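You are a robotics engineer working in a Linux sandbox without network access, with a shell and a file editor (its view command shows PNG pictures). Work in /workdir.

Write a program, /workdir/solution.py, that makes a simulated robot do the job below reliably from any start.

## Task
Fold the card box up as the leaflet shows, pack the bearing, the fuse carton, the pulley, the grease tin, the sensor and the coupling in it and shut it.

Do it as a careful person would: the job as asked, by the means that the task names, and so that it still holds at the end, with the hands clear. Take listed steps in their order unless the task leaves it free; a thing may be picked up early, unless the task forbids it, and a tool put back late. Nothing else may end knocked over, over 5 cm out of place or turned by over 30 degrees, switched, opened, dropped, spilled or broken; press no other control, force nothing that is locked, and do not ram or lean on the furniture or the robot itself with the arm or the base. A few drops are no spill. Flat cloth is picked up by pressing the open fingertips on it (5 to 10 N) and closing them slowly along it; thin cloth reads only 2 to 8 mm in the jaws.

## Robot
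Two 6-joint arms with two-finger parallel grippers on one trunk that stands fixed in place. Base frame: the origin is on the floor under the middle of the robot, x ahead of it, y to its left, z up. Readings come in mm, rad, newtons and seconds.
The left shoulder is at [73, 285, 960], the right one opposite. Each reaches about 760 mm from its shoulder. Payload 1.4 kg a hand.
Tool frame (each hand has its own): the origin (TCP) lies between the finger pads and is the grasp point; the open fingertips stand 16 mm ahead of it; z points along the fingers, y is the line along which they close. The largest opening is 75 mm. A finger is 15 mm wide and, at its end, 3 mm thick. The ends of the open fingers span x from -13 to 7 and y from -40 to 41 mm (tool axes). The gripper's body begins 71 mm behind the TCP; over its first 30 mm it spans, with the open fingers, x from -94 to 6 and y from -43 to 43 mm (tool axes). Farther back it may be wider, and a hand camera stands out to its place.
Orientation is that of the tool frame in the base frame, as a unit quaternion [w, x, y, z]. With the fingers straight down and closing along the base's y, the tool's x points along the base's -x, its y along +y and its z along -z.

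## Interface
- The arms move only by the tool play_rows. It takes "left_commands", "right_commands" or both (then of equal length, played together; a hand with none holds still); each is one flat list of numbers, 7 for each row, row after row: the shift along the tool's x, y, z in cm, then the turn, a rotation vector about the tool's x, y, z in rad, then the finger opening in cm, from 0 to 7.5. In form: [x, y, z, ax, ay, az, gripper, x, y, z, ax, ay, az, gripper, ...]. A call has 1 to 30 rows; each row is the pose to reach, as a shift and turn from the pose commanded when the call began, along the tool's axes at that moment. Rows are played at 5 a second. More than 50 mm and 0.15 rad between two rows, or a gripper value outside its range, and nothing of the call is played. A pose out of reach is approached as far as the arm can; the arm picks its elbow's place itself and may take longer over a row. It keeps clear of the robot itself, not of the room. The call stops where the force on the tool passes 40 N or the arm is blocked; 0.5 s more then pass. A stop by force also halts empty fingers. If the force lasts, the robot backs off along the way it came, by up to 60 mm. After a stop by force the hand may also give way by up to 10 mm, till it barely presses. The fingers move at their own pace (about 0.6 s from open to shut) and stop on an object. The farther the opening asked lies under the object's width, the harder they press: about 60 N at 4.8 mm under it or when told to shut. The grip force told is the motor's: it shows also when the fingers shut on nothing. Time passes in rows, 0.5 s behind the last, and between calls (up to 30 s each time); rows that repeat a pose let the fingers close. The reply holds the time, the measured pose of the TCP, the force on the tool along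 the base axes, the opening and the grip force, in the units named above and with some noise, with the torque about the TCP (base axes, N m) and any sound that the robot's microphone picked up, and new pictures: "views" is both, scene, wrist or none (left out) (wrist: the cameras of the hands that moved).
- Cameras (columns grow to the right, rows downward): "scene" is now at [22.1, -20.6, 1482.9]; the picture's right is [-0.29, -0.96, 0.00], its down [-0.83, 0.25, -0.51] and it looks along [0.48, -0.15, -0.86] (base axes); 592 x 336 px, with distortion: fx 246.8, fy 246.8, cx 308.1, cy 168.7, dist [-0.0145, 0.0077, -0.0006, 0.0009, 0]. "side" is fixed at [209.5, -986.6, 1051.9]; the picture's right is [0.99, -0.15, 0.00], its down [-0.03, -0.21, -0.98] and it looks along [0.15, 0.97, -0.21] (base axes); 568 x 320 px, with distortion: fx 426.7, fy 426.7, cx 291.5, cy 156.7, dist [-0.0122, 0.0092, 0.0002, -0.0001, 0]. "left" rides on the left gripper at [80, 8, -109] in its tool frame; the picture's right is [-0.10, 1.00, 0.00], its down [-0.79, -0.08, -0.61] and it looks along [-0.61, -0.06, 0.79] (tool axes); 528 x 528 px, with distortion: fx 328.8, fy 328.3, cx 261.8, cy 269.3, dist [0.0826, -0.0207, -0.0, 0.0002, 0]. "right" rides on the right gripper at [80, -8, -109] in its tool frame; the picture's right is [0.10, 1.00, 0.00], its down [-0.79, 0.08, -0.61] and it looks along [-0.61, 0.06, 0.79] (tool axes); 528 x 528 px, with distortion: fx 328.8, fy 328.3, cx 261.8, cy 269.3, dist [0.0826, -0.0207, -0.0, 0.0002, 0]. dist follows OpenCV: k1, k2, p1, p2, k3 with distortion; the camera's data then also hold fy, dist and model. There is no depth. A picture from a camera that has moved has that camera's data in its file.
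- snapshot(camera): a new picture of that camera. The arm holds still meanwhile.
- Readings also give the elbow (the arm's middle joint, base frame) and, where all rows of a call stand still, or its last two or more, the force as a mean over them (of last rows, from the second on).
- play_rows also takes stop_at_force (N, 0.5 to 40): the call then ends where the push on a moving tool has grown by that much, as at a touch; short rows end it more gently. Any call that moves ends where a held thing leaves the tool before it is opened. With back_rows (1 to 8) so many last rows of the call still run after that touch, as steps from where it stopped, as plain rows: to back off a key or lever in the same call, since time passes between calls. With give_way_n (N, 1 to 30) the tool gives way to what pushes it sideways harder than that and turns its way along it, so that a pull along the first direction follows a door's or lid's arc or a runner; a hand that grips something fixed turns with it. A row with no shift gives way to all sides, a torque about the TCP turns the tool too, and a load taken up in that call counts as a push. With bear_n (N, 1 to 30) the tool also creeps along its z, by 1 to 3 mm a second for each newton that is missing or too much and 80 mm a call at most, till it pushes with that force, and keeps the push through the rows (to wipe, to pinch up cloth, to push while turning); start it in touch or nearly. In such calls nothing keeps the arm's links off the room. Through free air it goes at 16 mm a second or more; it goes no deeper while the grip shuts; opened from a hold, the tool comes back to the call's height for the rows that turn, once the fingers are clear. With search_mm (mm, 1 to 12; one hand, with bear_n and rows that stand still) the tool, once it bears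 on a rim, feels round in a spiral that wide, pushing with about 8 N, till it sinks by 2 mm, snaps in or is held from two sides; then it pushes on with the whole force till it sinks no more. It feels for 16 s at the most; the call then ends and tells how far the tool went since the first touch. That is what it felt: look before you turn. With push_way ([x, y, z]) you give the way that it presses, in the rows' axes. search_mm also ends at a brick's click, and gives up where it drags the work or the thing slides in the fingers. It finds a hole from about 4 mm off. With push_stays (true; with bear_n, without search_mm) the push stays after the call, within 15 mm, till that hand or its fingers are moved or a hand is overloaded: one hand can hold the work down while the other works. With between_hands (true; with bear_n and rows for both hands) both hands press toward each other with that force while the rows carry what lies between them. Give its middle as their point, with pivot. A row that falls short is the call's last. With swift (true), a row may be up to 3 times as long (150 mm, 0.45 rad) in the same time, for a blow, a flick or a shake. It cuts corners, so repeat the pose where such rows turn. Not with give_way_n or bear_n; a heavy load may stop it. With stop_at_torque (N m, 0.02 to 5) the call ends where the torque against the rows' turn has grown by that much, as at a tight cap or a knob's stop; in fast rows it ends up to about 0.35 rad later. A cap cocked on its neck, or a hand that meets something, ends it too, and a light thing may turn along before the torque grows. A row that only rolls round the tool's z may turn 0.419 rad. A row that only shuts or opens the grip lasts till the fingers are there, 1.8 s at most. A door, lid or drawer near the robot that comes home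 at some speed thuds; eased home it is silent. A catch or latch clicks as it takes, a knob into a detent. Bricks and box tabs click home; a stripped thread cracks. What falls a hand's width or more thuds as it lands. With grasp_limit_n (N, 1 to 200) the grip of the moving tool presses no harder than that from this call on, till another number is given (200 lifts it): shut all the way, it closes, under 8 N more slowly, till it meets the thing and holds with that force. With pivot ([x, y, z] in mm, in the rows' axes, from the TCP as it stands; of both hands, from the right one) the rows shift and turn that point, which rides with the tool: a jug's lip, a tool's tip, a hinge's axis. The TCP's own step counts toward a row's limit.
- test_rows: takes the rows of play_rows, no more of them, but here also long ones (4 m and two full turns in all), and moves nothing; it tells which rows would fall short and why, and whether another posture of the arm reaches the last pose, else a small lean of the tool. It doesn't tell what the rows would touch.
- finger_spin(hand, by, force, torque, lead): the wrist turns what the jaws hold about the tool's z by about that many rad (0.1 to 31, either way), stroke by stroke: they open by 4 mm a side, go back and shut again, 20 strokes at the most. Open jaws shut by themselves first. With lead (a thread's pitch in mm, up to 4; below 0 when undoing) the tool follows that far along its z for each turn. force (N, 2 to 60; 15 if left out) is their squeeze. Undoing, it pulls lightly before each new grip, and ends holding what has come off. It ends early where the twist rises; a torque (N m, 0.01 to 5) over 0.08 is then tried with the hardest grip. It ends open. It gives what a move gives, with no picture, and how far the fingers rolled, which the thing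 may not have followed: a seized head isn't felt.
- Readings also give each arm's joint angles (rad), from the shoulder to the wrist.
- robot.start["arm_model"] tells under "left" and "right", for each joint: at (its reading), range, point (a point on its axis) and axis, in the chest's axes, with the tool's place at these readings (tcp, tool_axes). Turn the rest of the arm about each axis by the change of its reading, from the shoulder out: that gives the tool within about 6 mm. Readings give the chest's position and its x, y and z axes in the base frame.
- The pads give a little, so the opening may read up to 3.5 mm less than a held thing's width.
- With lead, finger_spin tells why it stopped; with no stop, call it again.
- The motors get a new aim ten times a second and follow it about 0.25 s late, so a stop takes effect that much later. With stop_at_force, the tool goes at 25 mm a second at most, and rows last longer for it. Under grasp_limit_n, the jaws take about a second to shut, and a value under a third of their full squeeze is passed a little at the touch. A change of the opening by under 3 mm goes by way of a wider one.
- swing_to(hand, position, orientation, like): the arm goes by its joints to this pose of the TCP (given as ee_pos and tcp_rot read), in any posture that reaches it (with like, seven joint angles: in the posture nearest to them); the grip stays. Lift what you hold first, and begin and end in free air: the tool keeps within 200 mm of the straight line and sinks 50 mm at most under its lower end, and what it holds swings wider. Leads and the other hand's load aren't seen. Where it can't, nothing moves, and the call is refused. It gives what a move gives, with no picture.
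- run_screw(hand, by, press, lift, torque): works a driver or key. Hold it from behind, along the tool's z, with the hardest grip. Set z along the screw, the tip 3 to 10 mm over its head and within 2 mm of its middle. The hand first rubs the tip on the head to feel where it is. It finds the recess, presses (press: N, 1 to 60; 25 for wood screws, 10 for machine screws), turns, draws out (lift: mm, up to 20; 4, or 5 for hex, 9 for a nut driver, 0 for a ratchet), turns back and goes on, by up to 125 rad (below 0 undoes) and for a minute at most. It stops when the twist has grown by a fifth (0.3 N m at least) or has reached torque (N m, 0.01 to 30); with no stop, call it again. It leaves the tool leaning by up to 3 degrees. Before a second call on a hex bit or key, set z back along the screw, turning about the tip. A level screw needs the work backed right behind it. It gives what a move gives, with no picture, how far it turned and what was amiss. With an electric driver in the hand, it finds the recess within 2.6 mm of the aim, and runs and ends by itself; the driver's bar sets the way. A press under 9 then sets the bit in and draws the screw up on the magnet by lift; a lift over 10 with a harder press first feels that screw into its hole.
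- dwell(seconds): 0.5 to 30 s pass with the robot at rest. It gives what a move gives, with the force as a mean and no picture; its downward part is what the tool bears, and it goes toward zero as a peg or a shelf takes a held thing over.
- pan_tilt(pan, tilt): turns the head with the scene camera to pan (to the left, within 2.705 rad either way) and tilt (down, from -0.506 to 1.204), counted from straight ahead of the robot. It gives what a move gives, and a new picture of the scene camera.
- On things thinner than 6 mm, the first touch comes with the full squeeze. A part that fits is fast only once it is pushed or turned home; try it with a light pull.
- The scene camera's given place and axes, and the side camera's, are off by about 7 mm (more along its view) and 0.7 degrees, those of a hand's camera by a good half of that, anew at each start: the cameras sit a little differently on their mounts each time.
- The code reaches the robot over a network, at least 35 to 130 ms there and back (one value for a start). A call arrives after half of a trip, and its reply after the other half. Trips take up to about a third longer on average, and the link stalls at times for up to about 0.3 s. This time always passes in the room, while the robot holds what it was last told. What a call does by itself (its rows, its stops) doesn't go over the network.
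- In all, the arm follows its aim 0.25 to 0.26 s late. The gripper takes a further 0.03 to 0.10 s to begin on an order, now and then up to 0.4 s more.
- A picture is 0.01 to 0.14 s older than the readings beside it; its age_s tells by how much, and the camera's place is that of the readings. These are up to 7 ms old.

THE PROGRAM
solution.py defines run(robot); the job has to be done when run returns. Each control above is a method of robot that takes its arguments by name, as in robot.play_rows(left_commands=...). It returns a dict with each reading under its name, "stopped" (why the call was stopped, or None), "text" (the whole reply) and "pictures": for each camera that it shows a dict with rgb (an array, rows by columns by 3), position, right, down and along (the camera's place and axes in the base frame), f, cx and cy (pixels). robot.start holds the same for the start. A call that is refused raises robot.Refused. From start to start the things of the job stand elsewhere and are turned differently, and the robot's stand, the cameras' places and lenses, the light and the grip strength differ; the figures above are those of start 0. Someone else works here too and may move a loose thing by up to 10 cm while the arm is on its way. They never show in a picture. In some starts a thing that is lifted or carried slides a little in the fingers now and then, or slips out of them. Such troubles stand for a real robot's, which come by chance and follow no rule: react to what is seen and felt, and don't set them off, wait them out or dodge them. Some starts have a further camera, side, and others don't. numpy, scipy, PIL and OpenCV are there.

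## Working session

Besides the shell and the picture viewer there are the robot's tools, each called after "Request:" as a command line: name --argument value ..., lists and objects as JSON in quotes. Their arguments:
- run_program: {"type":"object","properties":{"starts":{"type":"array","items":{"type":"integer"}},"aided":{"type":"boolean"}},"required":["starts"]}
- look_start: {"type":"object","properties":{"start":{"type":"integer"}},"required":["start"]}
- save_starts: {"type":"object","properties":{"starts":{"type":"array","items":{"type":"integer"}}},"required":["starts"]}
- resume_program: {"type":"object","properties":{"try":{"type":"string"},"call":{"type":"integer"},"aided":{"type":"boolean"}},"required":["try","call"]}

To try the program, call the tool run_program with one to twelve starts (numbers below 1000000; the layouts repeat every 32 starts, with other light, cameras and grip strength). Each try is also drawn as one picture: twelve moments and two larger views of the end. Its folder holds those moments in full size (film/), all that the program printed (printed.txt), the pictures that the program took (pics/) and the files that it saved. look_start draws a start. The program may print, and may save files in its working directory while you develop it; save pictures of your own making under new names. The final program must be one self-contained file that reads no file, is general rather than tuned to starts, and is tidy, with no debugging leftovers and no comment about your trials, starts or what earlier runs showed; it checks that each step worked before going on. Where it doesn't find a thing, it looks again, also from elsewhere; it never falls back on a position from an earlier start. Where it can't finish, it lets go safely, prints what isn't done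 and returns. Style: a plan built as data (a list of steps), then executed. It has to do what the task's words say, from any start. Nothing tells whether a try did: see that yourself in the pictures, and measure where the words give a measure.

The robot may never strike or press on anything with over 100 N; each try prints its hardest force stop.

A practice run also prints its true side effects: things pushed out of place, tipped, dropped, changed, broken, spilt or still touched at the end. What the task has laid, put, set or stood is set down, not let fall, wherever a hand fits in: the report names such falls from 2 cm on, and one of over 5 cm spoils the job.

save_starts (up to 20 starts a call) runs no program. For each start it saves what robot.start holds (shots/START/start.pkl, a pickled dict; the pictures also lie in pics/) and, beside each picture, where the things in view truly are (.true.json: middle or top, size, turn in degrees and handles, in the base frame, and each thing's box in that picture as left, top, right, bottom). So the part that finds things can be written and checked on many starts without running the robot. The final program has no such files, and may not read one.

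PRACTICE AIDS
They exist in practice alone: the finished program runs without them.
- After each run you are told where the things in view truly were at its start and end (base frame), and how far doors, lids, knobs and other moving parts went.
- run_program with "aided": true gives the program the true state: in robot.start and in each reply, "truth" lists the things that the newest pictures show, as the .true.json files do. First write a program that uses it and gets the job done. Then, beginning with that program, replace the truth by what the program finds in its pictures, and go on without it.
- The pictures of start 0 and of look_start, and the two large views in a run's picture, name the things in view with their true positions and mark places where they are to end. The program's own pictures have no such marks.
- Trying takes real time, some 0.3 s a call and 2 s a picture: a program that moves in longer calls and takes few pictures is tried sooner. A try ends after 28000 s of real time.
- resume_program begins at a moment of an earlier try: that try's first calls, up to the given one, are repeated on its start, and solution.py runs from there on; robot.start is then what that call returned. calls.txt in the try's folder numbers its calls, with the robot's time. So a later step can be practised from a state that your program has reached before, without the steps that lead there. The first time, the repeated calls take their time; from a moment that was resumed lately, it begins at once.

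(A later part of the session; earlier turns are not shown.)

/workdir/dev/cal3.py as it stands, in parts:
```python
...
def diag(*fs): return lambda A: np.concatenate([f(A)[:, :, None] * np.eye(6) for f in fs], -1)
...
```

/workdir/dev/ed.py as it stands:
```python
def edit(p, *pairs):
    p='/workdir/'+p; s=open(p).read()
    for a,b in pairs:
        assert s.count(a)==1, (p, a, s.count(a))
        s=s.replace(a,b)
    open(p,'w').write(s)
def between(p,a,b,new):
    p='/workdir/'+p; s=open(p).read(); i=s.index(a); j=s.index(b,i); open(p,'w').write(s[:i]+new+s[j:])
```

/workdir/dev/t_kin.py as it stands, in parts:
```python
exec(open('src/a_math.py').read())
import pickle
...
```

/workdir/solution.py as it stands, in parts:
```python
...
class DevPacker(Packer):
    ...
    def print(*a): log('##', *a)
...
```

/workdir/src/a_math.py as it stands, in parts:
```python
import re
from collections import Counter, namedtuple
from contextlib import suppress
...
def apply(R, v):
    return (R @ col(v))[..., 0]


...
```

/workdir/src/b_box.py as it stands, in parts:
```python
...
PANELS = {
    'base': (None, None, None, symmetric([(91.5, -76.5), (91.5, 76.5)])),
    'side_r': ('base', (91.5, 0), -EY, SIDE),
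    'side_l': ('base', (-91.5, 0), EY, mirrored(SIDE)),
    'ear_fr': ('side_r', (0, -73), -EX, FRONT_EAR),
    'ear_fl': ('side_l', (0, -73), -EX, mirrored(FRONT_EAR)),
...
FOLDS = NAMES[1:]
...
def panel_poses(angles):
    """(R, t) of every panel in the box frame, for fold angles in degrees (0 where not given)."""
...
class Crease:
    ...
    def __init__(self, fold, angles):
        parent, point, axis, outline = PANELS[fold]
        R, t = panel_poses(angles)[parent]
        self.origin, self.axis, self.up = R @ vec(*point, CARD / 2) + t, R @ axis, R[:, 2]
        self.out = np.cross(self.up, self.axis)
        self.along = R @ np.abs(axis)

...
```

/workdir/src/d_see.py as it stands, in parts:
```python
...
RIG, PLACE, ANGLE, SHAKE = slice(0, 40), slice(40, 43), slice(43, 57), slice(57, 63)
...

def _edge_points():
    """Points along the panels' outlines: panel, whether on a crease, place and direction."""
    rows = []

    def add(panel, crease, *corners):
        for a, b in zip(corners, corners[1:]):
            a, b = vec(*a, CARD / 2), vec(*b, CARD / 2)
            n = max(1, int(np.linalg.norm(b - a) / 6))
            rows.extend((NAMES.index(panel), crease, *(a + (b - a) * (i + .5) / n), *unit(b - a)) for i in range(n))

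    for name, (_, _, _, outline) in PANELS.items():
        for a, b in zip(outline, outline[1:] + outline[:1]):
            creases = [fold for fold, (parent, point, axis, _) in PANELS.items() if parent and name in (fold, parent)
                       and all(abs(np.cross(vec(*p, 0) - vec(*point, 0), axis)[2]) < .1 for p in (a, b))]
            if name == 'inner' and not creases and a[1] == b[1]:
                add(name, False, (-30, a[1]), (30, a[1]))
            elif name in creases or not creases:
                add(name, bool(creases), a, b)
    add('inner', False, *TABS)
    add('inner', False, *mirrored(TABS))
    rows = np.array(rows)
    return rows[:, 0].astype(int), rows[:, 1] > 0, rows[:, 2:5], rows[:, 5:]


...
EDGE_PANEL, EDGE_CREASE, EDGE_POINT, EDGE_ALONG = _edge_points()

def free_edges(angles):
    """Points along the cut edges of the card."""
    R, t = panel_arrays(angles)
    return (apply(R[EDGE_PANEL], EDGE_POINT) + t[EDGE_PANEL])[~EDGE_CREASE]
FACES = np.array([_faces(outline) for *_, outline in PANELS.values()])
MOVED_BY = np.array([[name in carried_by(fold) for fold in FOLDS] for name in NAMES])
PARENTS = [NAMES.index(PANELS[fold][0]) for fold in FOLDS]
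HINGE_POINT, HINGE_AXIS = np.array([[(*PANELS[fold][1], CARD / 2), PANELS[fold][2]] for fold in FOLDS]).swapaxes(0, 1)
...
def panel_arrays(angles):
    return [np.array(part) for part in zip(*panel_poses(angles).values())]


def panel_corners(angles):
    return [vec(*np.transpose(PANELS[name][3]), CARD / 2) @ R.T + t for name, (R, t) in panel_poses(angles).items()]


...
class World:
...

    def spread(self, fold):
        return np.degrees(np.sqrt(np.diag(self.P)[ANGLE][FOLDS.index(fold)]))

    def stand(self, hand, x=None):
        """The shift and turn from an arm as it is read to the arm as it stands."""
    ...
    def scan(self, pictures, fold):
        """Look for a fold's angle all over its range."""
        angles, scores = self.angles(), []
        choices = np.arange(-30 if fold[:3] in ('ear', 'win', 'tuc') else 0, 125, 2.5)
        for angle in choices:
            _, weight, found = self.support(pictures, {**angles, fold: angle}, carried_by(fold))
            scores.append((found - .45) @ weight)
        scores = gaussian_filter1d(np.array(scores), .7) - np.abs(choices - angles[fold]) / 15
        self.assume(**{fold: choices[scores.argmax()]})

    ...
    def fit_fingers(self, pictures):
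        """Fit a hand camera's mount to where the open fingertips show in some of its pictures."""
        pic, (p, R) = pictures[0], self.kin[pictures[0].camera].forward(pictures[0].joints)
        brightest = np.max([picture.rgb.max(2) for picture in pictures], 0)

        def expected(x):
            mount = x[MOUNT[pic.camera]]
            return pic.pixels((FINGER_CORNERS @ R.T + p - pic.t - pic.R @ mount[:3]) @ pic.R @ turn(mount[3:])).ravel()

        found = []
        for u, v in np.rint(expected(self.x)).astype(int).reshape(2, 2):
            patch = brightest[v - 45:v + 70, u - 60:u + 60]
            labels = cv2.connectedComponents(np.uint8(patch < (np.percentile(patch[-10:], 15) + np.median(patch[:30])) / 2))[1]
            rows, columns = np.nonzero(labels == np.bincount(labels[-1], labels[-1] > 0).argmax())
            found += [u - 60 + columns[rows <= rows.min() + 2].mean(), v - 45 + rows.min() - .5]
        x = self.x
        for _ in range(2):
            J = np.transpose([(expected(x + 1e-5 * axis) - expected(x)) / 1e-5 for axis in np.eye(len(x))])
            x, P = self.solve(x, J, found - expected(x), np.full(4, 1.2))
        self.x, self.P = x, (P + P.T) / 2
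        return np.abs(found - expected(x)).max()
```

```bash
cd /workdir; cat src/k_plan.py src/j_pack.py
```

```text
# ---------------------------------------------------------------------------------------------
# The plan. A step tells what to do, how to see that it is done, which folds it changes, and at
# which distances ahead and turns of the box the arms can do it; then how often to try it, whether
# the job needs it, and whether it stays done once it has been seen done.
# ---------------------------------------------------------------------------------------------
MISHAPS = (Trouble, ValueError, LookupError, cv2.error)     # all but the first come of a choice among no candidates
Step = namedtuple('Step', 'what action done folds homes tries needed stays', defaults=((), (), 5, True, True))


def build_plan(cell, lookout, folder, packer):
    def past(least, *folds):
        return lambda: sum(cell.world.angles()[fold] for fold in folds) > least

    def both(first, second):
        return lambda: first() and second()

    def either(first, second):
        return lambda: first() or second()

    curled = past(35, 'top', 'inner')
    sides = {'side_r': 'right', 'side_l': 'left'}
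    ears = {'ear_br': 'back right', 'ear_fr': 'front right', 'ear_fl': 'front left', 'ear_bl': 'back left'}
    for_sides, for_ears = [(400, -90), (420, -100), (380, -75)], [(400, -95), (385, -105), (420, -90)]
    for_front, for_parts = [(440, -108), (455, -100), (440, -80)], [(385, -10), (385, -35), (400, 15)]
    for_lid, rolled = [(410, 20), (435, 15), (400, -35)], ['front', 'top', 'inner']
    return [
        Step('draw the tray aside', partial(packer.draw_tray, aside=True), packer.tray_aside, tries=2, needed=False),
        *(step for side, name in sides.items() for step in (
            Step(f'lift the {name} side', partial(folder.pry, side), past(13, side), [side], for_sides, 9),
            Step(f'raise the {name} side', partial(folder.push, side), past(76, side), carried_by(side), for_sides, 7))),
        *(Step(f'fold the {name} ear in', partial(folder.twist, ear), past(70, ear), [ear], for_ears, 8) for ear, name in ears.items()),
        *(Step(f'fold the {name} ear in anew', partial(folder.twist, ear), either(past(45, ear), curled), [ear], for_ears, 3, needed=False, stays=False)
          for ear, name in ears.items()),
        Step('crease the front wall', folder.tip_forward, past(12, 'front'), ['front', 'top'], for_front),
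        Step('raise the front wall', folder.curl, both(past(15, 'front'), curled), rolled, for_front),
        *(Step(f'set the {name} side upright', partial(folder.straighten, side), past(82.5, side), [side], tries=1, needed=False) for side, name in sides.items()),
        Step('crease the wall top anew', folder.curl, lambda: folder.buckled < 2 or bool(cell.world.locked), rolled, for_front, 3, needed=False, stays=False),
        Step('roll the front wall over the ears', folder.roll, both(past(80, 'front'), past(165, 'top', 'inner')), rolled, for_front, 7),
        Step('raise the back wall', folder.raise_back, past(28, 'back'), ['back', 'lid'], [(445, -50), (450, -30), (420, -120)]),
        Step('bend the right wing', partial(folder.wring, 'wing_r'), past(84, 'wing_r'), ['wing_r', 'back'], [(490, 52), (475, 60), (490, 165)]),
        Step('bend the left wing', partial(folder.wring, 'wing_l'), past(84, 'wing_l'), ['wing_l', 'back'], [(475, 125), (455, 140)]),
        Step('bend the tuck', folder.bend_tuck, past(52, 'tuck'), ['tuck', 'back'], [(440, 15), (410, 10), (460, 25)]),
        *(Step(f'pack the {name}', partial(packer.pack, name), partial(cell.packed.__contains__, name), (), for_parts, 7, stays=False) for name in PARTS),
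        Step('see all the parts in the box', lookout.count, lambda: lookout.counted == len(PARTS), tries=2, needed=False, stays=False),
        Step('move the parts clear of the wings', packer.pack_stray, lambda: folder.pressed or not packer.strays(), (), for_parts, 3, needed=False, stays=False),
        Step('put the tray back', packer.put_tray_back, packer.tray_home, homes=for_lid, needed=False, stays=False),
        Step('shut the lid', folder.shut, both(past(70, 'back'), past(160, 'back', 'lid')), ['back', 'lid', 'tuck'], for_lid, 8, stays=False),
        Step('press the lid home', folder.press_lid, lambda: folder.pressed, ['back', 'lid'], tries=3)]


def patiently(look, folder, tries=3):
    """Take a look; if that goes wrong, bring the hands clear and begin it again."""
    for _ in range(tries - 1):
        try:
            return look()
        except MISHAPS as trouble:
            print(f'looking: {trouble}')
            folder.withdraw()
    look()


def execute(todo, cell, lookout, folder):
    """Work on the first step that is not done, and look at the outcome, till all are done.

    Steps that stay done are struck off the list; a part that turns out to be missing is packed anew."""
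    tries, last = Counter(), None
    while True:
        ahead = list(dropwhile(lambda step: step.done() or not step.needed and tries[step.what] >= step.tries, todo))
        todo[:] = [step for step in todo if step in ahead or not step.stays]
        if not ahead:
            return
        step = ahead[0]
        if tries[step.what] >= step.tries:
            raise Trouble(f'could not {step.what}')
        folder.homes, folder.tried, cell.heard, last = step.homes, folder.tried if step is last else [], '', step
        try:
            step.action()
            folder.let_go()
            tries[step.what] += 1
        except MISHAPS as trouble:
            print(f'{step.what}: {trouble}')
            if isinstance(trouble, (Slid, Moved)):
                folder.tried = folder.tried[:-1]
            tries[step.what] += .3 if isinstance(trouble, (Slid, Moved)) else 1
            folder.withdraw()
        patiently(partial(lookout.survey, step.folds), folder)


def run(robot):
    cell = Cell(robot)
    lookout = Lookout(cell)
    folder = Folder(cell, lookout)
    todo = build_plan(cell, lookout, folder, Packer(cell, lookout, folder))
    try:
        for look in (lookout.get_bearings, lookout.calibrate, lookout.survey):
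            patiently(look, folder)
        execute(todo, cell, lookout, folder)
    except MISHAPS as trouble:
        print(f'Stopped: {trouble}.')
        with suppress(*MISHAPS):
            folder.withdraw()
            cell.park(*HANDS)
    undone = [step.what for step in todo if not step.done()]
    print('Not done: ' + ', '.join(undone) if undone else 'The box is folded, packed and shut.')


# ---------------------------------------------------------------------------------------------
# Packing
# ---------------------------------------------------------------------------------------------
GRASP_HEIGHT = 5.   # of the fingertips over what the part stands on
PUT_PLAY = 7        # mm by which the fingers open to leave a part in the box
WING_ROOM = 77      # mm from the box's middle, beyond which the lid's wings come down
Grasp = namedtuple('Grasp', 'hand side tilt')


def raised(way, height, grip, pace=14.):
    return way._replace(p=way.p + height * EZ, grip=grip, pace=pace)


class Packer:
    def __init__(self, cell, lookout, folder):
        self.cell, self.world, self.lookout, self.folder = cell, cell.world, lookout, folder
        self.home = None    # where the tray stood before it was slid

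    def others(self, name):
        """Spheres of all the other parts, in the base frame."""
        return np.vstack([NOTHING, *(placed(part_balls(other), seen.foot, rz(seen.yaw)) for other, seen in self.cell.parts().items() if other != name)])

    def best(self, name, grasp, feet, yaws, cost, play):
        """The roomiest of many poses of a part (base frame) for a grasp with some play in the fingers: its price and waypoint."""
        cell, arm, others = self.cell, self.cell.arms[grasp.hand], self.others(name)
        R = rz(yaws + grasp.side) @ DOWN @ ry(grasp.tilt)
        tip = feet + (GRASP_HEIGHT + 5 * abs(sin(grasp.tilt))) * EZ + R[..., 2] * [7, 7, 0]
        way = Way(*cell.to_box(tip, R), min(PARTS[name][grasp.side % 180 == 0] + play, 75), pace=14)
        q, _, strain = cell.solve(grasp.hand, [way, raised(way, 30, 0), raised(way, 65, 0)])
        good = np.flatnonzero(np.isfinite(strain))
        good = good[np.argsort(cost[good] + strain[good])[:150]]
        if not len(good):
            return np.inf, None
        balls, part = arm.body(q[:, good], way.grip), placed(part_balls(name), feet[good], rz(yaws[good]))
        room = np.min([gap(balls[0], others), gap(part, others) + 4 + 99 * (play > PUT_PLAY), cell.room(balls, 2 * len(FINGER)).min(0), cell.card_room(balls, {}, ['base']).min(0)], 0)
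        total = np.where(room > -1, cost[good] + strain[good] + np.square(np.maximum(10 - room, 0) / 6), np.inf)
        return total.min(), pick(way, good[total.argmin()])

    def slots(self, name, anywhere=False):
        """Poses for a part in the box (base frame), and what each costs."""
        part = PARTS[name]
        x, y = (range(-60, 61, 10), range(-40, 51, 10)) if anywhere else (part.slot[0] + vec(0, -4, 4, -8, 8), part.slot[1] + vec(0, -5, 5))
        x, y, yaw = grid(x, y, range(0, 360, 15 if part.length == part.width else 90 if anywhere else 10))
        half = np.abs(rim(part.length, part.width) @ inv(rz(yaw))).max(1)
        fits = (abs(x) + half[:, 0] < WING_ROOM - 4) & (y + half[:, 1] < 68) & (y - half[:, 1] > -55)
        cost = np.hypot(x - part.slot[0], y - part.slot[1]) / 20 + 2 * abs(cos(yaw)) * (part.length != part.width)
        return self.cell.to_base(vec(x, y, CARD)[fits], rz(0))[0], yaw[fits] + self.world.pose[2], cost[fits]

    def distance(self, hand, feet):
        return np.linalg.norm((feet - self.world.kin[hand].foot)[..., :2], axis=-1)

    def spare_places(self, name, hand):
        """Poses for a part on the tray or the table, within easy reach of a hand."""
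        x, y, yaw = grid(range(320, 521, 25), range(-420, 150, 25), range(0, 360, 30))
        feet, tray = np.array([self.lookout.set_down(foot) for foot in vec(x, y, 0)]), self.cell.blocks['tray']
        balls = placed(part_balls(name), feet, rz(yaw))
        inside = -np.max(balls[..., :3] @ tray[:-1, :3].T - tray[:-1, 3], (1, 2))
        free = ((inside > 30) | (prism_gap(balls, tray) > 20)) & (gap(balls, self.others(name)) > 22) & (self.card_gap(balls) > 45)
        return feet[free], yaw[free], np.maximum(self.distance(hand, feet[free]) - 440, 0) / 80 + (inside[free] < 0) / 2

    def card_gap(self, balls):
        Rb, tb = self.world.box()
        return card_gap(placed(balls, -tb @ Rb, Rb.T), self.world.angles())

    def plan(self, name, seen, places):
        """The best grasp to take a part from where it lies to one of some poses: price, grasp and the two waypoints."""
        disc = PARTS[name].length == PARTS[name].width
        turns, best = seen.yaw + np.arange(0, 360, 10 if disc else 360), (np.inf,)
        for tilt, hand, side in product((0, -10, 10, -20, 20, -28, -35, -42), HANDS[::-1], (0,) if disc else (0, 180, 90, 270)):
            grasp, price = Grasp(hand, side, tilt), abs(tilt) / 30 + (side % 180) / 120
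            if price + .2 < best[0]:
                first, take = min((self.best(name, grasp, seen.foot + 0 * col(turns), turns, 0 * turns + toll, play)
                                   for play, toll in ((30, 0), (14, .8))), key=lambda option: option[0])
                if price + first < best[0]:
                    second, put = self.best(name, grasp, *places, PUT_PLAY)
                    best = min(best, (price + first + second, grasp, take, put), key=lambda plan: plan[0])
        return best

    def effort(self, hand):
        """How hard it is for a hand to fill the empty slots, where the box lies."""
        far = sum(self.distance(hand, seen.foot) > 600 for seen in self.cell.lying.values())
        return 1 + .5 * far + max(min(self.best(name, Grasp(hand, 0, tilt), *self.slots(name), PUT_PLAY)[0] + abs(tilt) / 30 for tilt in (0, -20))
                                  for name in PARTS if name not in self.cell.packed)

    def pack(self, name):
        """Take a part to its slot; one that lies too far off for that is first set down nearer."""
        cell = self.cell
        if name not in cell.lying:
            self.lookout.search(name)
        if name in cell.packed:
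            return
        _, hand = self.folder.station(lambda: min((self.effort(hand), hand) for hand in HANDS), 3.2)
        seen = cell.lying.pop(name)
        others = [partial(self.spare_places, name, hand), partial(self.slots, name, True)][::1 if self.distance(hand, seen.foot) > 500 else -1]
        for _ in range(3):
            plans = (self.plan(name, seen, places()) for places in (partial(self.slots, name), *others))
            _, grasp, take, put = next((plan for plan in plans if plan[0] < 4), (0, None, None, None))
            if not grasp:
                self.lookout.laid.add(name)
                self.lookout.record(name, seen)
                return name in cell.packed or self.draw_tray()
            cell.park(OTHER[grasp.hand])
            cell.reach(grasp.hand, raised(take, 50, take.grip))
            planned, seen = seen, self.lookout.sight(grasp.hand, name, seen.foot)
            if np.linalg.norm(seen.foot - planned.foot) < 8 and abs(sin(seen.yaw - planned.yaw)) < .2:
                twist = rz((seen.yaw - planned.yaw + 90) % 180 - 90)
                take = take._replace(p=take.p + (seen.foot - planned.foot) @ self.world.box()[0], R=twist @ take.R)
                return self.transfer(name, grasp.hand, take, put)
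        raise Moved(f'the {name} does not lie still')

    def strays(self):
        """The packed parts that lie in the way of the lid's wings."""
        return [name for name, seen in self.cell.packed.items()
                if abs(seen.foot[0]) + (rim(*PARTS[name][:2]) @ rz(seen.yaw)[0]).max() > WING_ROOM]

    def pack_stray(self):
        name = self.strays()[0]
        self.cell.lying[name] = self.cell.parts()[name]
        del self.cell.packed[name]
        self.pack(name)

    def tray_corners(self):
        tray = self.lookout.tray
        return tray.foot + rim(*TRAY_SIZE) @ rz(tray.yaw).T + TRAY_RIM / 2 * EZ

    def crowding(self):
        """How far the tray reaches into the room for folding. A blank needs more if it must be turned, or slid in from the left."""
        _, y, yaw = self.world.pose
        slid = (free_edges({}) @ rz(yaw).T)[:, 1].min() + 160 if y > 215 else np.inf
        return self.tray_corners()[:, 1].max() - min(25 if abs(yaw + 90) < 55 else -150, slid)

    def tray_aside(self):
        return not self.lookout.tray or self.crowding() < 0

    def tray_home(self):
        return self.home is None or np.linalg.norm(self.lookout.tray.foot - self.home) < 20

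    def tray_free(self, shifts):
        """Whether the tray would pass the box on each of some shifts."""
        corners = self.tray_corners()
        outline = np.vstack(np.linspace(corners, np.roll(corners, 1, 0), 14))
        return np.min([self.card_gap(placed(np.c_[outline, 0 * outline[:, 0]], share * shifts, np.eye(3))) for share in (.3, .6, 1)], 0) > 15

    def draw_tray(self, aside=False):
        """Slide the tray so that its farthest parts come within reach, and if asked, out of the box's way."""
        shifts = vec(*grid(range(-130, 1, 10), range(-195, 91, 15)), 0)
        feet = np.array([self.lookout.tray.foot, *(seen.foot for seen in self.cell.lying.values())]) + shifts[:, None]
        far = np.maximum(np.min([self.distance(hand, feet) for hand in HANDS], 0).max(1) - 570, 0)
        crowding = aside * np.maximum(self.crowding() + shifts[:, 1] + 70, 0)
        cost = np.where(self.tray_free(shifts), np.linalg.norm(shifts, axis=1) + 3 * far + 2 * crowding, np.inf)
        if np.linalg.norm(shifts[cost.argmin()]) < 15 or np.isinf(cost.min()):
            raise Trouble('no hand can take it')
        self.home = self.lookout.tray.foot if self.home is None else self.home
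        self.slide_tray(shifts[cost.argmin()])

    def put_tray_back(self):
        shift = self.home - self.lookout.tray.foot
        self.cell.blocks["tray's way"] = prism(np.vstack([self.tray_corners(), self.tray_corners() + shift]), 2, TABLE + TRAY_RIM)
        try:
            self.folder.station(lambda: (0 if self.tray_free(shift) else np.inf,))
        finally:
            del self.cell.blocks["tray's way"]
        self.slide_tray(shift)

    def slide_tray(self, shift):
        """Pinch the middle of one of the tray's rims and slide the tray over the table."""
        cell, tray, (Rb, _) = self.cell, self.lookout.tray, self.world.box()
        edge, flip, tilt = grid(range(4), (1, -1), (0, -15, 15, -28, 28))
        out = rz(tray.yaw + 90 * edge) @ EX
        p = tray.foot + out * col(TRAY_SIZE[edge.astype(int) % 2] / 2 - 2) + col(TRAY_FLOOR + 1.5 + 5 * abs(sin(tilt))) * EZ
        pinch = Way(*cell.to_box(p, aim(-EZ, col(flip) * np.cross(EZ, out)) @ ry(tilt)), 0., -EZ, pace=8)
        slid = pinch._replace(p=pinch.p + shift @ Rb)
        options = []
        for hand in HANDS:
            q, _, strain = cell.solve(hand, [raised(way, height, 36.) for way in (pinch, slid) for height in (0, 50)])
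            balls = cell.arms[hand].body(q, 36.)
            free = np.minimum(cell.room(balls, 2 * len(FINGER)), cell.card_room(balls)).min(0) > 6
            price = np.where(free, strain + abs(tilt) / 30 - 2 * abs(out @ unit(shift)), np.inf)
            options.append((price.min(), hand, price.argmin()))
        price, hand, i = min(options)
        if np.isinf(price):
            raise NoWay('no hand can slide the tray')
        pinch, slid, arm = pick(pinch, i), pick(slid, i), cell.arms[hand]
        cell.park(OTHER[hand])
        cell.reach(hand, raised(pinch, 50, 36.))
        cell.settle(hand)
        cell.move({hand: [raised(pinch, 10, 36.)._replace(force=NO_FORCE), *(raised(pinch, 0, grip, 3) for grip in (36., 24., 16., 10., 6., 0., 0., 0.))]})
        before, held = arm.pose[0], arm.width > 1
        if held:
            pull = slid._replace(force=slid.force + 3 * unit(shift) @ Rb)
            cell.move({hand: [pinch._replace(force=pull.force), pull]})
            cell.move({hand: [pull._replace(p=pull.p + (shift - arm.pose[0] + before) @ Rb * [1, 1, 0])]})
        moved, here = (arm.pose[0] - before) * [held, held, 0], Way(*cell.at(hand), 0.)
        self.lookout.tray = tray._replace(foot=tray.foot + moved)
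        cell.lying.update({name: seen._replace(foot=seen.foot + moved) for name, seen in cell.lying.items()})
        cell.move({hand: [here, *[raised(here, 2, 30.)] * 2, raised(here, 55, 30.)]})

    def transfer(self, name, hand, take, put):
        cell, arm = self.cell, self.cell.arms[hand]

        def check(moment):
            if arm.width < 12:
                raise Trouble(f'the {name} {moment}')

        if np.linalg.norm(cell.at(hand)[0] - take.p) > 80:
            cell.reach(hand, raised(take, 50, take.grip))
        cell.move({hand: [raised(take, 50, take.grip), raised(take, 14, take.grip)]})
        cell.settle(hand)
        cell.move({hand: [raised(take, 0, take.grip, 5)]})
        cell.move({hand: [raised(take, 0, 0.)] * 5}, grasp_limit_n=30)
        check('was missed')
        cell.load = hand
        cell.move({hand: [raised(take, 8, 0., 5), raised(take, 40, 0.)]})
        check('slipped out as it was lifted')
        cell.travel(hand, cell.joints(hand, raised(put, 65, 0.)), 0., part_balls(name))
        check('slipped out on the way')
        into_box = (abs(put.p[:2]) < 90).all()
        if into_box:
            self.lookout.glance(hand)
        cell.move({hand: [raised(put, 65, 0.), raised(put, 26, 0.)]})
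        cell.settle(hand)
        cell.move({hand: [raised(put, 12, 0., 7), *[raised(put, -4, 0., 4)] * 2]})
        check('slipped out as it was lowered')
        cell.load = None
        if into_box:
            self.lookout.laid.add(name)
        opened = max(put.grip, arm.width + 8)
        cell.move({hand: [*[raised(put, -2, opened)] * 2, raised(put, 25, opened, 8), raised(put, 65, opened), raised(put, 90, 75.)]}, grasp_limit_n=200)
        foot = cell.to_base(put.p - put.R[:, 2] * [7, 7, 0], put.R)[0]
        self.lookout.record(name, self.lookout.sight(hand, name, self.lookout.set_down(foot)))
```

```bash
cd /workdir; cat > /tmp/e300.py <<'EOF'
from ed import *
edit('src/d_see.py',
 ('''def free_edges(angles):
    """Points along the cut edges of the card."""
    R, t = panel_arrays(angles)
    return (apply(R[EDGE_PANEL], EDGE_POINT) + t[EDGE_PANEL])[~EDGE_CREASE]
FACES''', 'FACES'),
 ('''_edge_points()


FACES''', '''_edge_points()
FACES'''),
 ('''def panel_corners(angles):''', '''def free_edges(angles):
    """Points along the cut edges of the card."""
    R, t = panel_arrays(angles)
    return (apply(R[EDGE_PANEL], EDGE_POINT) + t[EDGE_PANEL])[~EDGE_CREASE]


def panel_corners(angles):'''),
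 ('''        return np.abs(found - expected(x)).max()
''', ''),
 ('''    def spread(self, fold):
        return np.degrees(np.sqrt(np.diag(self.P)[ANGLE][FOLDS.index(fold)]))

''', ''),
 ("np.arange(-30 if fold[:3] in ('ear', 'win', 'tuc') else 0, 125, 2.5)", "np.arange({'ear': -45, 'win': -30, 'tuc': -30}.get(fold[:3], 0), 125, 2.5)"))
edit('src/b_box.py', ("parent, point, axis, outline = PANELS[fold]\n        R, t = panel_poses(angles)[parent]", "parent, point, axis, _ = PANELS[fold]\n        R, t = panel_poses(angles)[parent]"))
edit('src/a_math.py', ('import re\n', '''"""Fold a card box from its blank, pack six parts in it and shut it, with two arms.

A model of the hinged blank is fitted to the cameras' pictures, along with the errors of the arms
and cameras. The job is a list of steps (build_plan); each is tried, looked at, and tried again
until it is seen to be done (execute). Lengths are in mm, angles in degrees unless they are joints'.
"""
import re
'''))
EOF
PYTHONPATH=dev python3 /tmp/e300.py; grep -n "spread" dev/*.py | head; cat /tmp/d16.txt; cat dev/full.sh; sed -n 200,279p src/h_look.py
```

```text
dev/t2.py:10:    print(f, n, f'{s:.2f}', w.pose - tp, f'{time.time() - t:.2f}s', ' '.join(f'{k}:{A[k]:.0f}{v - A[k]:+.0f}~{w.spread(k):.0f}' for k, v in w.angles().items() if w.spread(k) < 3.5 and k in true_angles(pic.truth)))
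#!/bin/bash
printf '\n\ndef run(robot):\n    job(robot%s)\n' "$1" | /workdir/dev/mk.sh
        cell.call('pan_tilt', pan=0., tilt=1.05)
        world.pose = 400, 100, -90
        self.take_stock(self.overview())

    def calibrate(self, count=9):
        """Learn each arm's true geometry from its views of the flat blank, in postures that differ as much as they can."""
        cell, world = self.cell, self.world
        for hand in HANDS:
            q, eye, R = map(np.concatenate, zip(*(self.viewpoints(hand, [vec(x, y, 0) for x in (-90, 90)]) for y in (-110, 20, 190))))
            q = q[[np.abs(self.insight(*view)[:, :2]).sum() > 45 for view in zip(eye, R)]]
            stops = [q[np.abs(q - np.median(q, 0)).sum(1).argmin()]]
            while len(stops) < count:
                stops.append(q[cdist(q * [2, 2, 2, 1.5, 1.5, 1], np.array(stops) * [2, 2, 2, 1.5, 1.5, 1]).min(1).argmax()])
            pictures = []
            while stops:
                stops.sort(key=lambda stop: np.abs(stop - cell.arms[hand].goal).max())
                pictures += self.go_and_look(hand, [stops.pop(0)])
            cell.park(hand)
            world.fit_fingers(pictures)
            for pic in pictures:
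                self.learn(pic)
        world.fit(self.picture('scene'))
        world.forget(RIG, np.full(RIG.stop, 1e-6))

    def learn(self, pic):
        """Fit a picture; if it does not fit, try again as though the box had been moved, or else leave it out."""
        world, x, P = self.world, self.world.x.copy(), self.world.P.copy()
        for shift in (0, 45):
            if shift:
                world.forget(PLACE, [shift, shift, .15])
            count, share = world.fit(pic)
            if count > 25 and share > .8:
                return True
            world.x, world.P = x.copy(), P.copy()
        return False

    def survey(self, folds=()):
        """Measure the box's place and folds from the head and from both hands; some folds may have changed by much."""
        world = self.world
        doubt = lambda shift, spread=2.5: world.doubt(shift, spread, **dict.fromkeys(folds, 7))
        doubt(10, .7)
        before, pictures = world.pose, [self.overview()]
        self.take_stock(pictures[0])
        if not folds and (abs(world.pose - before) < 4).all() and not world.misfits(pictures):
            return
        if 'lid' in folds:
            world.match_lid(pictures)
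        for fold in folds[:2]:
            world.scan(pictures, fold)
        doubt(4)
        for hand in HANDS:
            pictures += self.inspect(hand, folds)
            self.cell.park(hand)
            world.fit(pictures[-1])
        if 'lid' in folds:
            world.match_lid(pictures)
        for suspects in (folds, ()):
            folds = [fold for fold in FOLDS if fold in (*suspects, *world.misfits(pictures))]
            for fold in folds:
                world.scan(pictures, fold)
            if folds:
                doubt(3)
                for pic in pictures[::-1]:
                    world.fit(pic)
        if not world.locked and all(abs(world.angles()[fold] - ROLLED[fold]) < 13 for fold in ('front', 'top', 'inner')):
            world.assume(**ROLLED)
            world.locked = list(ROLLED)

    def glance(self, hand):
        """Check from a hand that hovers over the box that it is still in its place, and measure that place anew."""
        world, before = self.world, self.world.pose
        for camera in (hand, 'scene'):
            x = world.x.copy()
            world.doubt(3, 1)
            count, share = world.fit(self.picture(camera))
            if count > 20 and share > .7 and (abs(world.pose - before) < (10, 10, 4)).all():
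                return
            world.x = x
        if count > 20:
            raise Moved('the box is not where it was')
```

```bash
cd /workdir; cat src/*.py > solution.py; python3 -c "
import solution
print('ok')"; python3 -m pyflakes solution.py 2>/dev/null | head; grep -n "open(\|print(\|note" solution.py; wc solution.py; sleep 100; cat /tmp/d16.txt
```

```text
ok
2573:            print(f'looking: {trouble}')
2597:            print(f'{step.what}: {trouble}')
2615:        print(f'Stopped: {trouble}.')
2620:    print('Not done: ' + ', '.join(undone) if undone else 'The box is folded, packed and shut.')
  2620  18255 143960 solution.py
16: DONE 594 1354.7 cpu 156.27439856529236 
```

Request:
run_program --starts '[129,130]'

```text
start 129: the program ran to its end; ended at 1913 s after 774 calls; force stops 0; side effects: none; picture: runs/080_start129/film.png
truly, at the start (base frame, mm): card box middle [307.0, 73.0, 741.0], turned -76.0 degrees; bearing middle [477.0, -325.0, 752.0], turned 88.0 degrees; card box inside top [309.0, 73.0, 743.0], turned -76.0 degrees; fuse carton middle [488.0, -236.0, 753.0], turned 79.0 degrees; pulley middle [398.0, -316.0, 754.0], turned 83.0 degrees; grease tin middle [408.0, -226.0, 753.0], turned 95.0 degrees; sensor middle [318.0, -302.0, 753.0], turned 86.0 degrees; coupling middle [329.0, -217.0, 755.0], turned 83.0 degrees; card box right front ear middle [236.0, -65.0, 741.0], turned to -0.0 degrees (shut 90.0, open 0.0); card box right side middle [336.0, -40.0, 741.0], turned to 0.0 degrees (shut 90.0, open 0.0); card box front wall middle [209.0, 48.0, 741.0], turned to -0.0 degrees (shut 90.0, open 0.0); card box wall top middle [182.0, 41.0, 741.0], turned to -0.0 degrees (shut 90.0, open 0.0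); card box inner wall middle [155.0, 34.0, 741.0], turned to -0.0 degrees (shut 90.0, open 0.0); card box right back ear middle [433.0, -15.0, 741.0], turned to 0.0 degrees (shut 90.0, open 0.0); spares tray middle [403.0, -271.0, 746.0], turned 83.0 degrees; card box back wall middle [405.0, 98.0, 741.0], turned to -0.0 degrees (shut 90.0, open 0.0)
truly, at the end (base frame, mm): card box middle [389.0, 85.0, 741.0], turned -9.0 degrees; bearing middle [350.0, 131.0, 751.0], turned 125.0 degrees; card box inside top [390.0, 87.0, 743.0], turned -9.0 degrees; fuse carton middle [339.0, 71.0, 752.0], turned 81.0 degrees; pulley middle [397.0, 99.0, 753.0], turned 110.0 degrees; grease tin middle [437.0, 116.0, 752.0], turned -178.0 degrees; sensor middle [430.0, 61.0, 752.0], turned 82.0 degrees; coupling middle [382.0, 56.0, 754.0], turned -91.0 degrees; spares tray middle [403.0, -271.0, 746.0], turned 83.0 degrees; card box leaflet middle [599.0, 590.0, 873.0], turned -73.0 degrees; card box left back ear middle [338.0, 168.0, 765.0], turned to 89.5 degrees (shut 90.0, open 0.0)
truly, parts that move: card box right front ear turns from 90 (shut) to 0 (open) degrees: -0 at the start, -21.2 to 142.1 on the way, 89.6 at the end; card box right side turns from 90 (shut) to 0 (open) degrees: 0 at the start, 0 to 143.8 on the way, 89.6 at the end; card box front wall turns from 90 (shut) to 0 (open) degrees: -0 at the start, -0 to 90.7 on the way, 89.5 at the end; card box wall top turns from 90 (shut) to 0 (open) degrees: -0 at the start, -0 to 98.4 on the way, 81.6 at the end; card box inner wall turns from 90 (shut) to 0 (open) degrees: -0 at the start, -0 to 100.3 on the way, 97.5 at the end; card box right back ear turns from 90 (shut) to 0 (open) degrees: 0 at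 the start, -21.2 to 133 on the way, 89.4 at the end; card box back wall turns from 90 (shut) to 0 (open) degrees: -0 at the start, -1.5 to 87.6 on the way, 87.6 at the end; card box left side turns from 90 (shut) to 0 (open) degrees: 0 at the start, 0 to 147.8 on the way, 91.2 at the end
fold the front right ear in: the box had to be slid to a better place
roll the front wall over the ears: the box had to be slid to a better place
raise the back wall: the box had to be slid to a better place
raise the back wall: the box had to be slid to a better place
raise the back wall: the box had to be slid to a better place
bend the right wing: the box had to be slid to a better place
bend the left wing: the box had to be slid to a better place
bend the tuck: the box had to be slid to a better place
pack the bearing: the box had to be slid to a better place
pack the fuse carton: the fuse carton does not lie still
The box is folded, packed and shut.

start 130: the program ran to its end; ended at 1705 s after 722 calls; force stops 0; side effects: none; picture: runs/080_start130/film.png
truly, at the start (base frame, mm): card box middle [349.0, 152.0, 741.0], turned -64.0 degrees; bearing middle [319.0, -141.0, 752.0], turned -87.0 degrees; card box inside top [350.0, 152.0, 743.0], turned -64.0 degrees; fuse carton middle [317.0, -231.0, 753.0], turned -96.0 degrees; pulley middle [399.0, -143.0, 754.0], turned -92.0 degrees; grease tin middle [396.0, -233.0, 753.0], turned -80.0 degrees; sensor middle [479.0, -150.0, 753.0], turned -89.0 degrees; coupling middle [476.0, -236.0, 755.0], turned -92.0 degrees; spares tray middle [398.0, -188.0, 746.0], turned -92.0 degrees; card box front wall middle [258.0, 107.0, 741.0], turned to -0.0 degrees (shut 90.0, open 0.0); card box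 wall top middle [233.0, 95.0, 741.0], turned to -0.0 degrees (shut 90.0, open 0.0); card box inner wall middle [208.0, 83.0, 741.0], turned to -0.0 degrees (shut 90.0, open 0.0); card box right front ear middle [308.0, 2.0, 741.0], turned to -0.0 degrees (shut 90.0, open 0.0); card box right side middle [400.0, 47.0, 741.0], turned to 0.0 degrees (shut 90.0, open 0.0); card box left front ear middle [206.0, 211.0, 741.0], turned to -0.0 degrees (shut 90.0, open 0.0); card box left side middle [297.0, 256.0, 741.0], turned to 0.0 degrees (shut 90.0, open 0.0)
truly, at the end (base frame, mm): card box middle [383.0, 92.0, 741.0], turned -36.0 degrees; bearing middle [372.0, 149.0, 751.0], turned -14.0 degrees; card box inside top [384.0, 93.0, 743.0], turned -36.0 degrees; fuse carton middle [330.0, 104.0, 752.0], turned -126.0 degrees; pulley middle [389.0, 109.0, 753.0], turned -98.0 degrees; grease tin middle [443.0, 100.0, 752.0], turned 9.0 degrees; sensor middle [400.0, 42.0, 752.0], turned -128.0 degrees; coupling middle [366.0, 65.0, 754.0], turned 103.0 degrees; card box leaflet middle [589.0, 599.0, 873.0], turned -106.0 degrees; card box left back ear middle [375.0, 189.0, 766.0], turned to 89.4 degrees (shut 90.0, open 0.0)
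truly, parts that move: card box front wall turns from 90 (shut) to 0 (open) degrees: -0 at the start, -0 to 90.6 on the way, 89.5 at the end; card box wall top turns from 90 (shut) to 0 (open) degrees: -0 at the start, -0 to 97.6 on the way, 82.7 at the end; card box inner wall turns from 90 (shut) to 0 (open) degrees: -0 at the start, -0.1 to 111.5 on the way, 96.4 at the end; card box right front ear turns from 90 (shut) to 0 (open) degrees: -0 at the start, -16.4 to 138.6 on the way, 89.6 at the end; card box right side turns from 90 (shut) to 0 (open) degrees: 0 at the start, 0 to 142 on the way, 91.4 at the end; card box left front ear turns from 90 (shut) to 0 (open) degrees: -0 at the start, -27.9 to 136.4 on the way, 89.6 at the end; card box left side turns from 90 (shut) to 0 (open) degrees: 0 at the start, 0 to 146.7 on the way, 89.7 at the end; card box left back ear turns from 90 (shut) to 0 (open) degrees: 0 at the start, -27.9 to 137.5 on the way, 89.4 at the end
fold the back right ear in: the box had to be slid to a better place
crease the front wall: the box had to be slid to a better place
raise the back wall: the box had to be slid to a better place
bend the right wing: the box had to be slid to a better place
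bend the tuck: the box had to be slid to a better place
pack the bearing: the box had to be slid to a better place
The box is folded, packed and shut.
```

```bash
cd /workdir; ls -la --time-style=full-iso runs/080_start129 runs/080_start130 | head -30; ps aux --sort=-%cpu | head -5; uptime
```

```text
runs/080_start129:
total 1320
drwxr-xr-x   4 agent agent    4096 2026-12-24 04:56:12.580871501 +0000 .
drwxr-xr-x 140 agent agent    4096 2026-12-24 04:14:03.824985064 +0000 ..
-rw-r--r--   1 agent agent   16978 1970-01-01 00:00:00.000000000 +0000 calls.txt
drwxr-xr-x   2 agent agent    4096 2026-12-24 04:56:12.432871507 +0000 film
-rw-r--r--   1 agent agent 1147901 1970-01-01 00:00:00.000000000 +0000 film.png
drwxr-xr-x   2 agent agent   16384 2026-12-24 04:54:58.999965317 +0000 pics
-rw-r--r--   1 agent agent     663 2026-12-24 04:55:06.372874474 +0000 printed.txt
-rw-r--r--   1 agent agent  143960 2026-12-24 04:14:03.835024850 +0000 solution.py

runs/080_start130:
total 1308
drwxr-xr-x   4 agent agent    4096 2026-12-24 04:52:12.692882274 +0000 .
drwxr-xr-x 140 agent agent    4096 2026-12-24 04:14:03.824985064 +0000 ..
-rw-r--r--   1 agent agent   15792 1970-01-01 00:00:00.000000000 +0000 calls.txt
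drwxr-xr-x   2 agent agent    4096 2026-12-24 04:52:12.604882278 +0000 film
-rw-r--r--   1 agent agent 1146368 1970-01-01 00:00:00.000000000 +0000 film.png
drwxr-xr-x   2 agent agent   12288 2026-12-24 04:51:15.318425453 +0000 pics
-rw-r--r--   1 agent agent     408 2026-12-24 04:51:21.996884550 +0000 printed.txt
-rw-r--r--   1 agent agent  143960 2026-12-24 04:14:03.619340387 +0000 solution.py
USER       PID %CPU %MEM    VSZ   RSS TTY      STAT START   TIME COMMAND
root     13157  0.8  0.0      0     0 ?        I    Dec23   2:46 [kdamond.0]
root         1  0.4  0.3  70300 16300 ?        S<Ll Dec23   5:25 /process_api --firecracker-init --addr 0.0.0.0:2024 --max-ws-buffer-size 32768 --block-local-connections --log-vsock-port 5002 --control-vsock-port 5001 --listen-vsock-port 2024 --tcp-readiness-only --auth-required
root     17858  0.0  0.0      0     0 ?        I    04:17   0:00 [kworker/1:2-virtio_vsock]
 04:56:32 up 21:29,  0 users,  load average: 0.03, 0.18, 0.31
```

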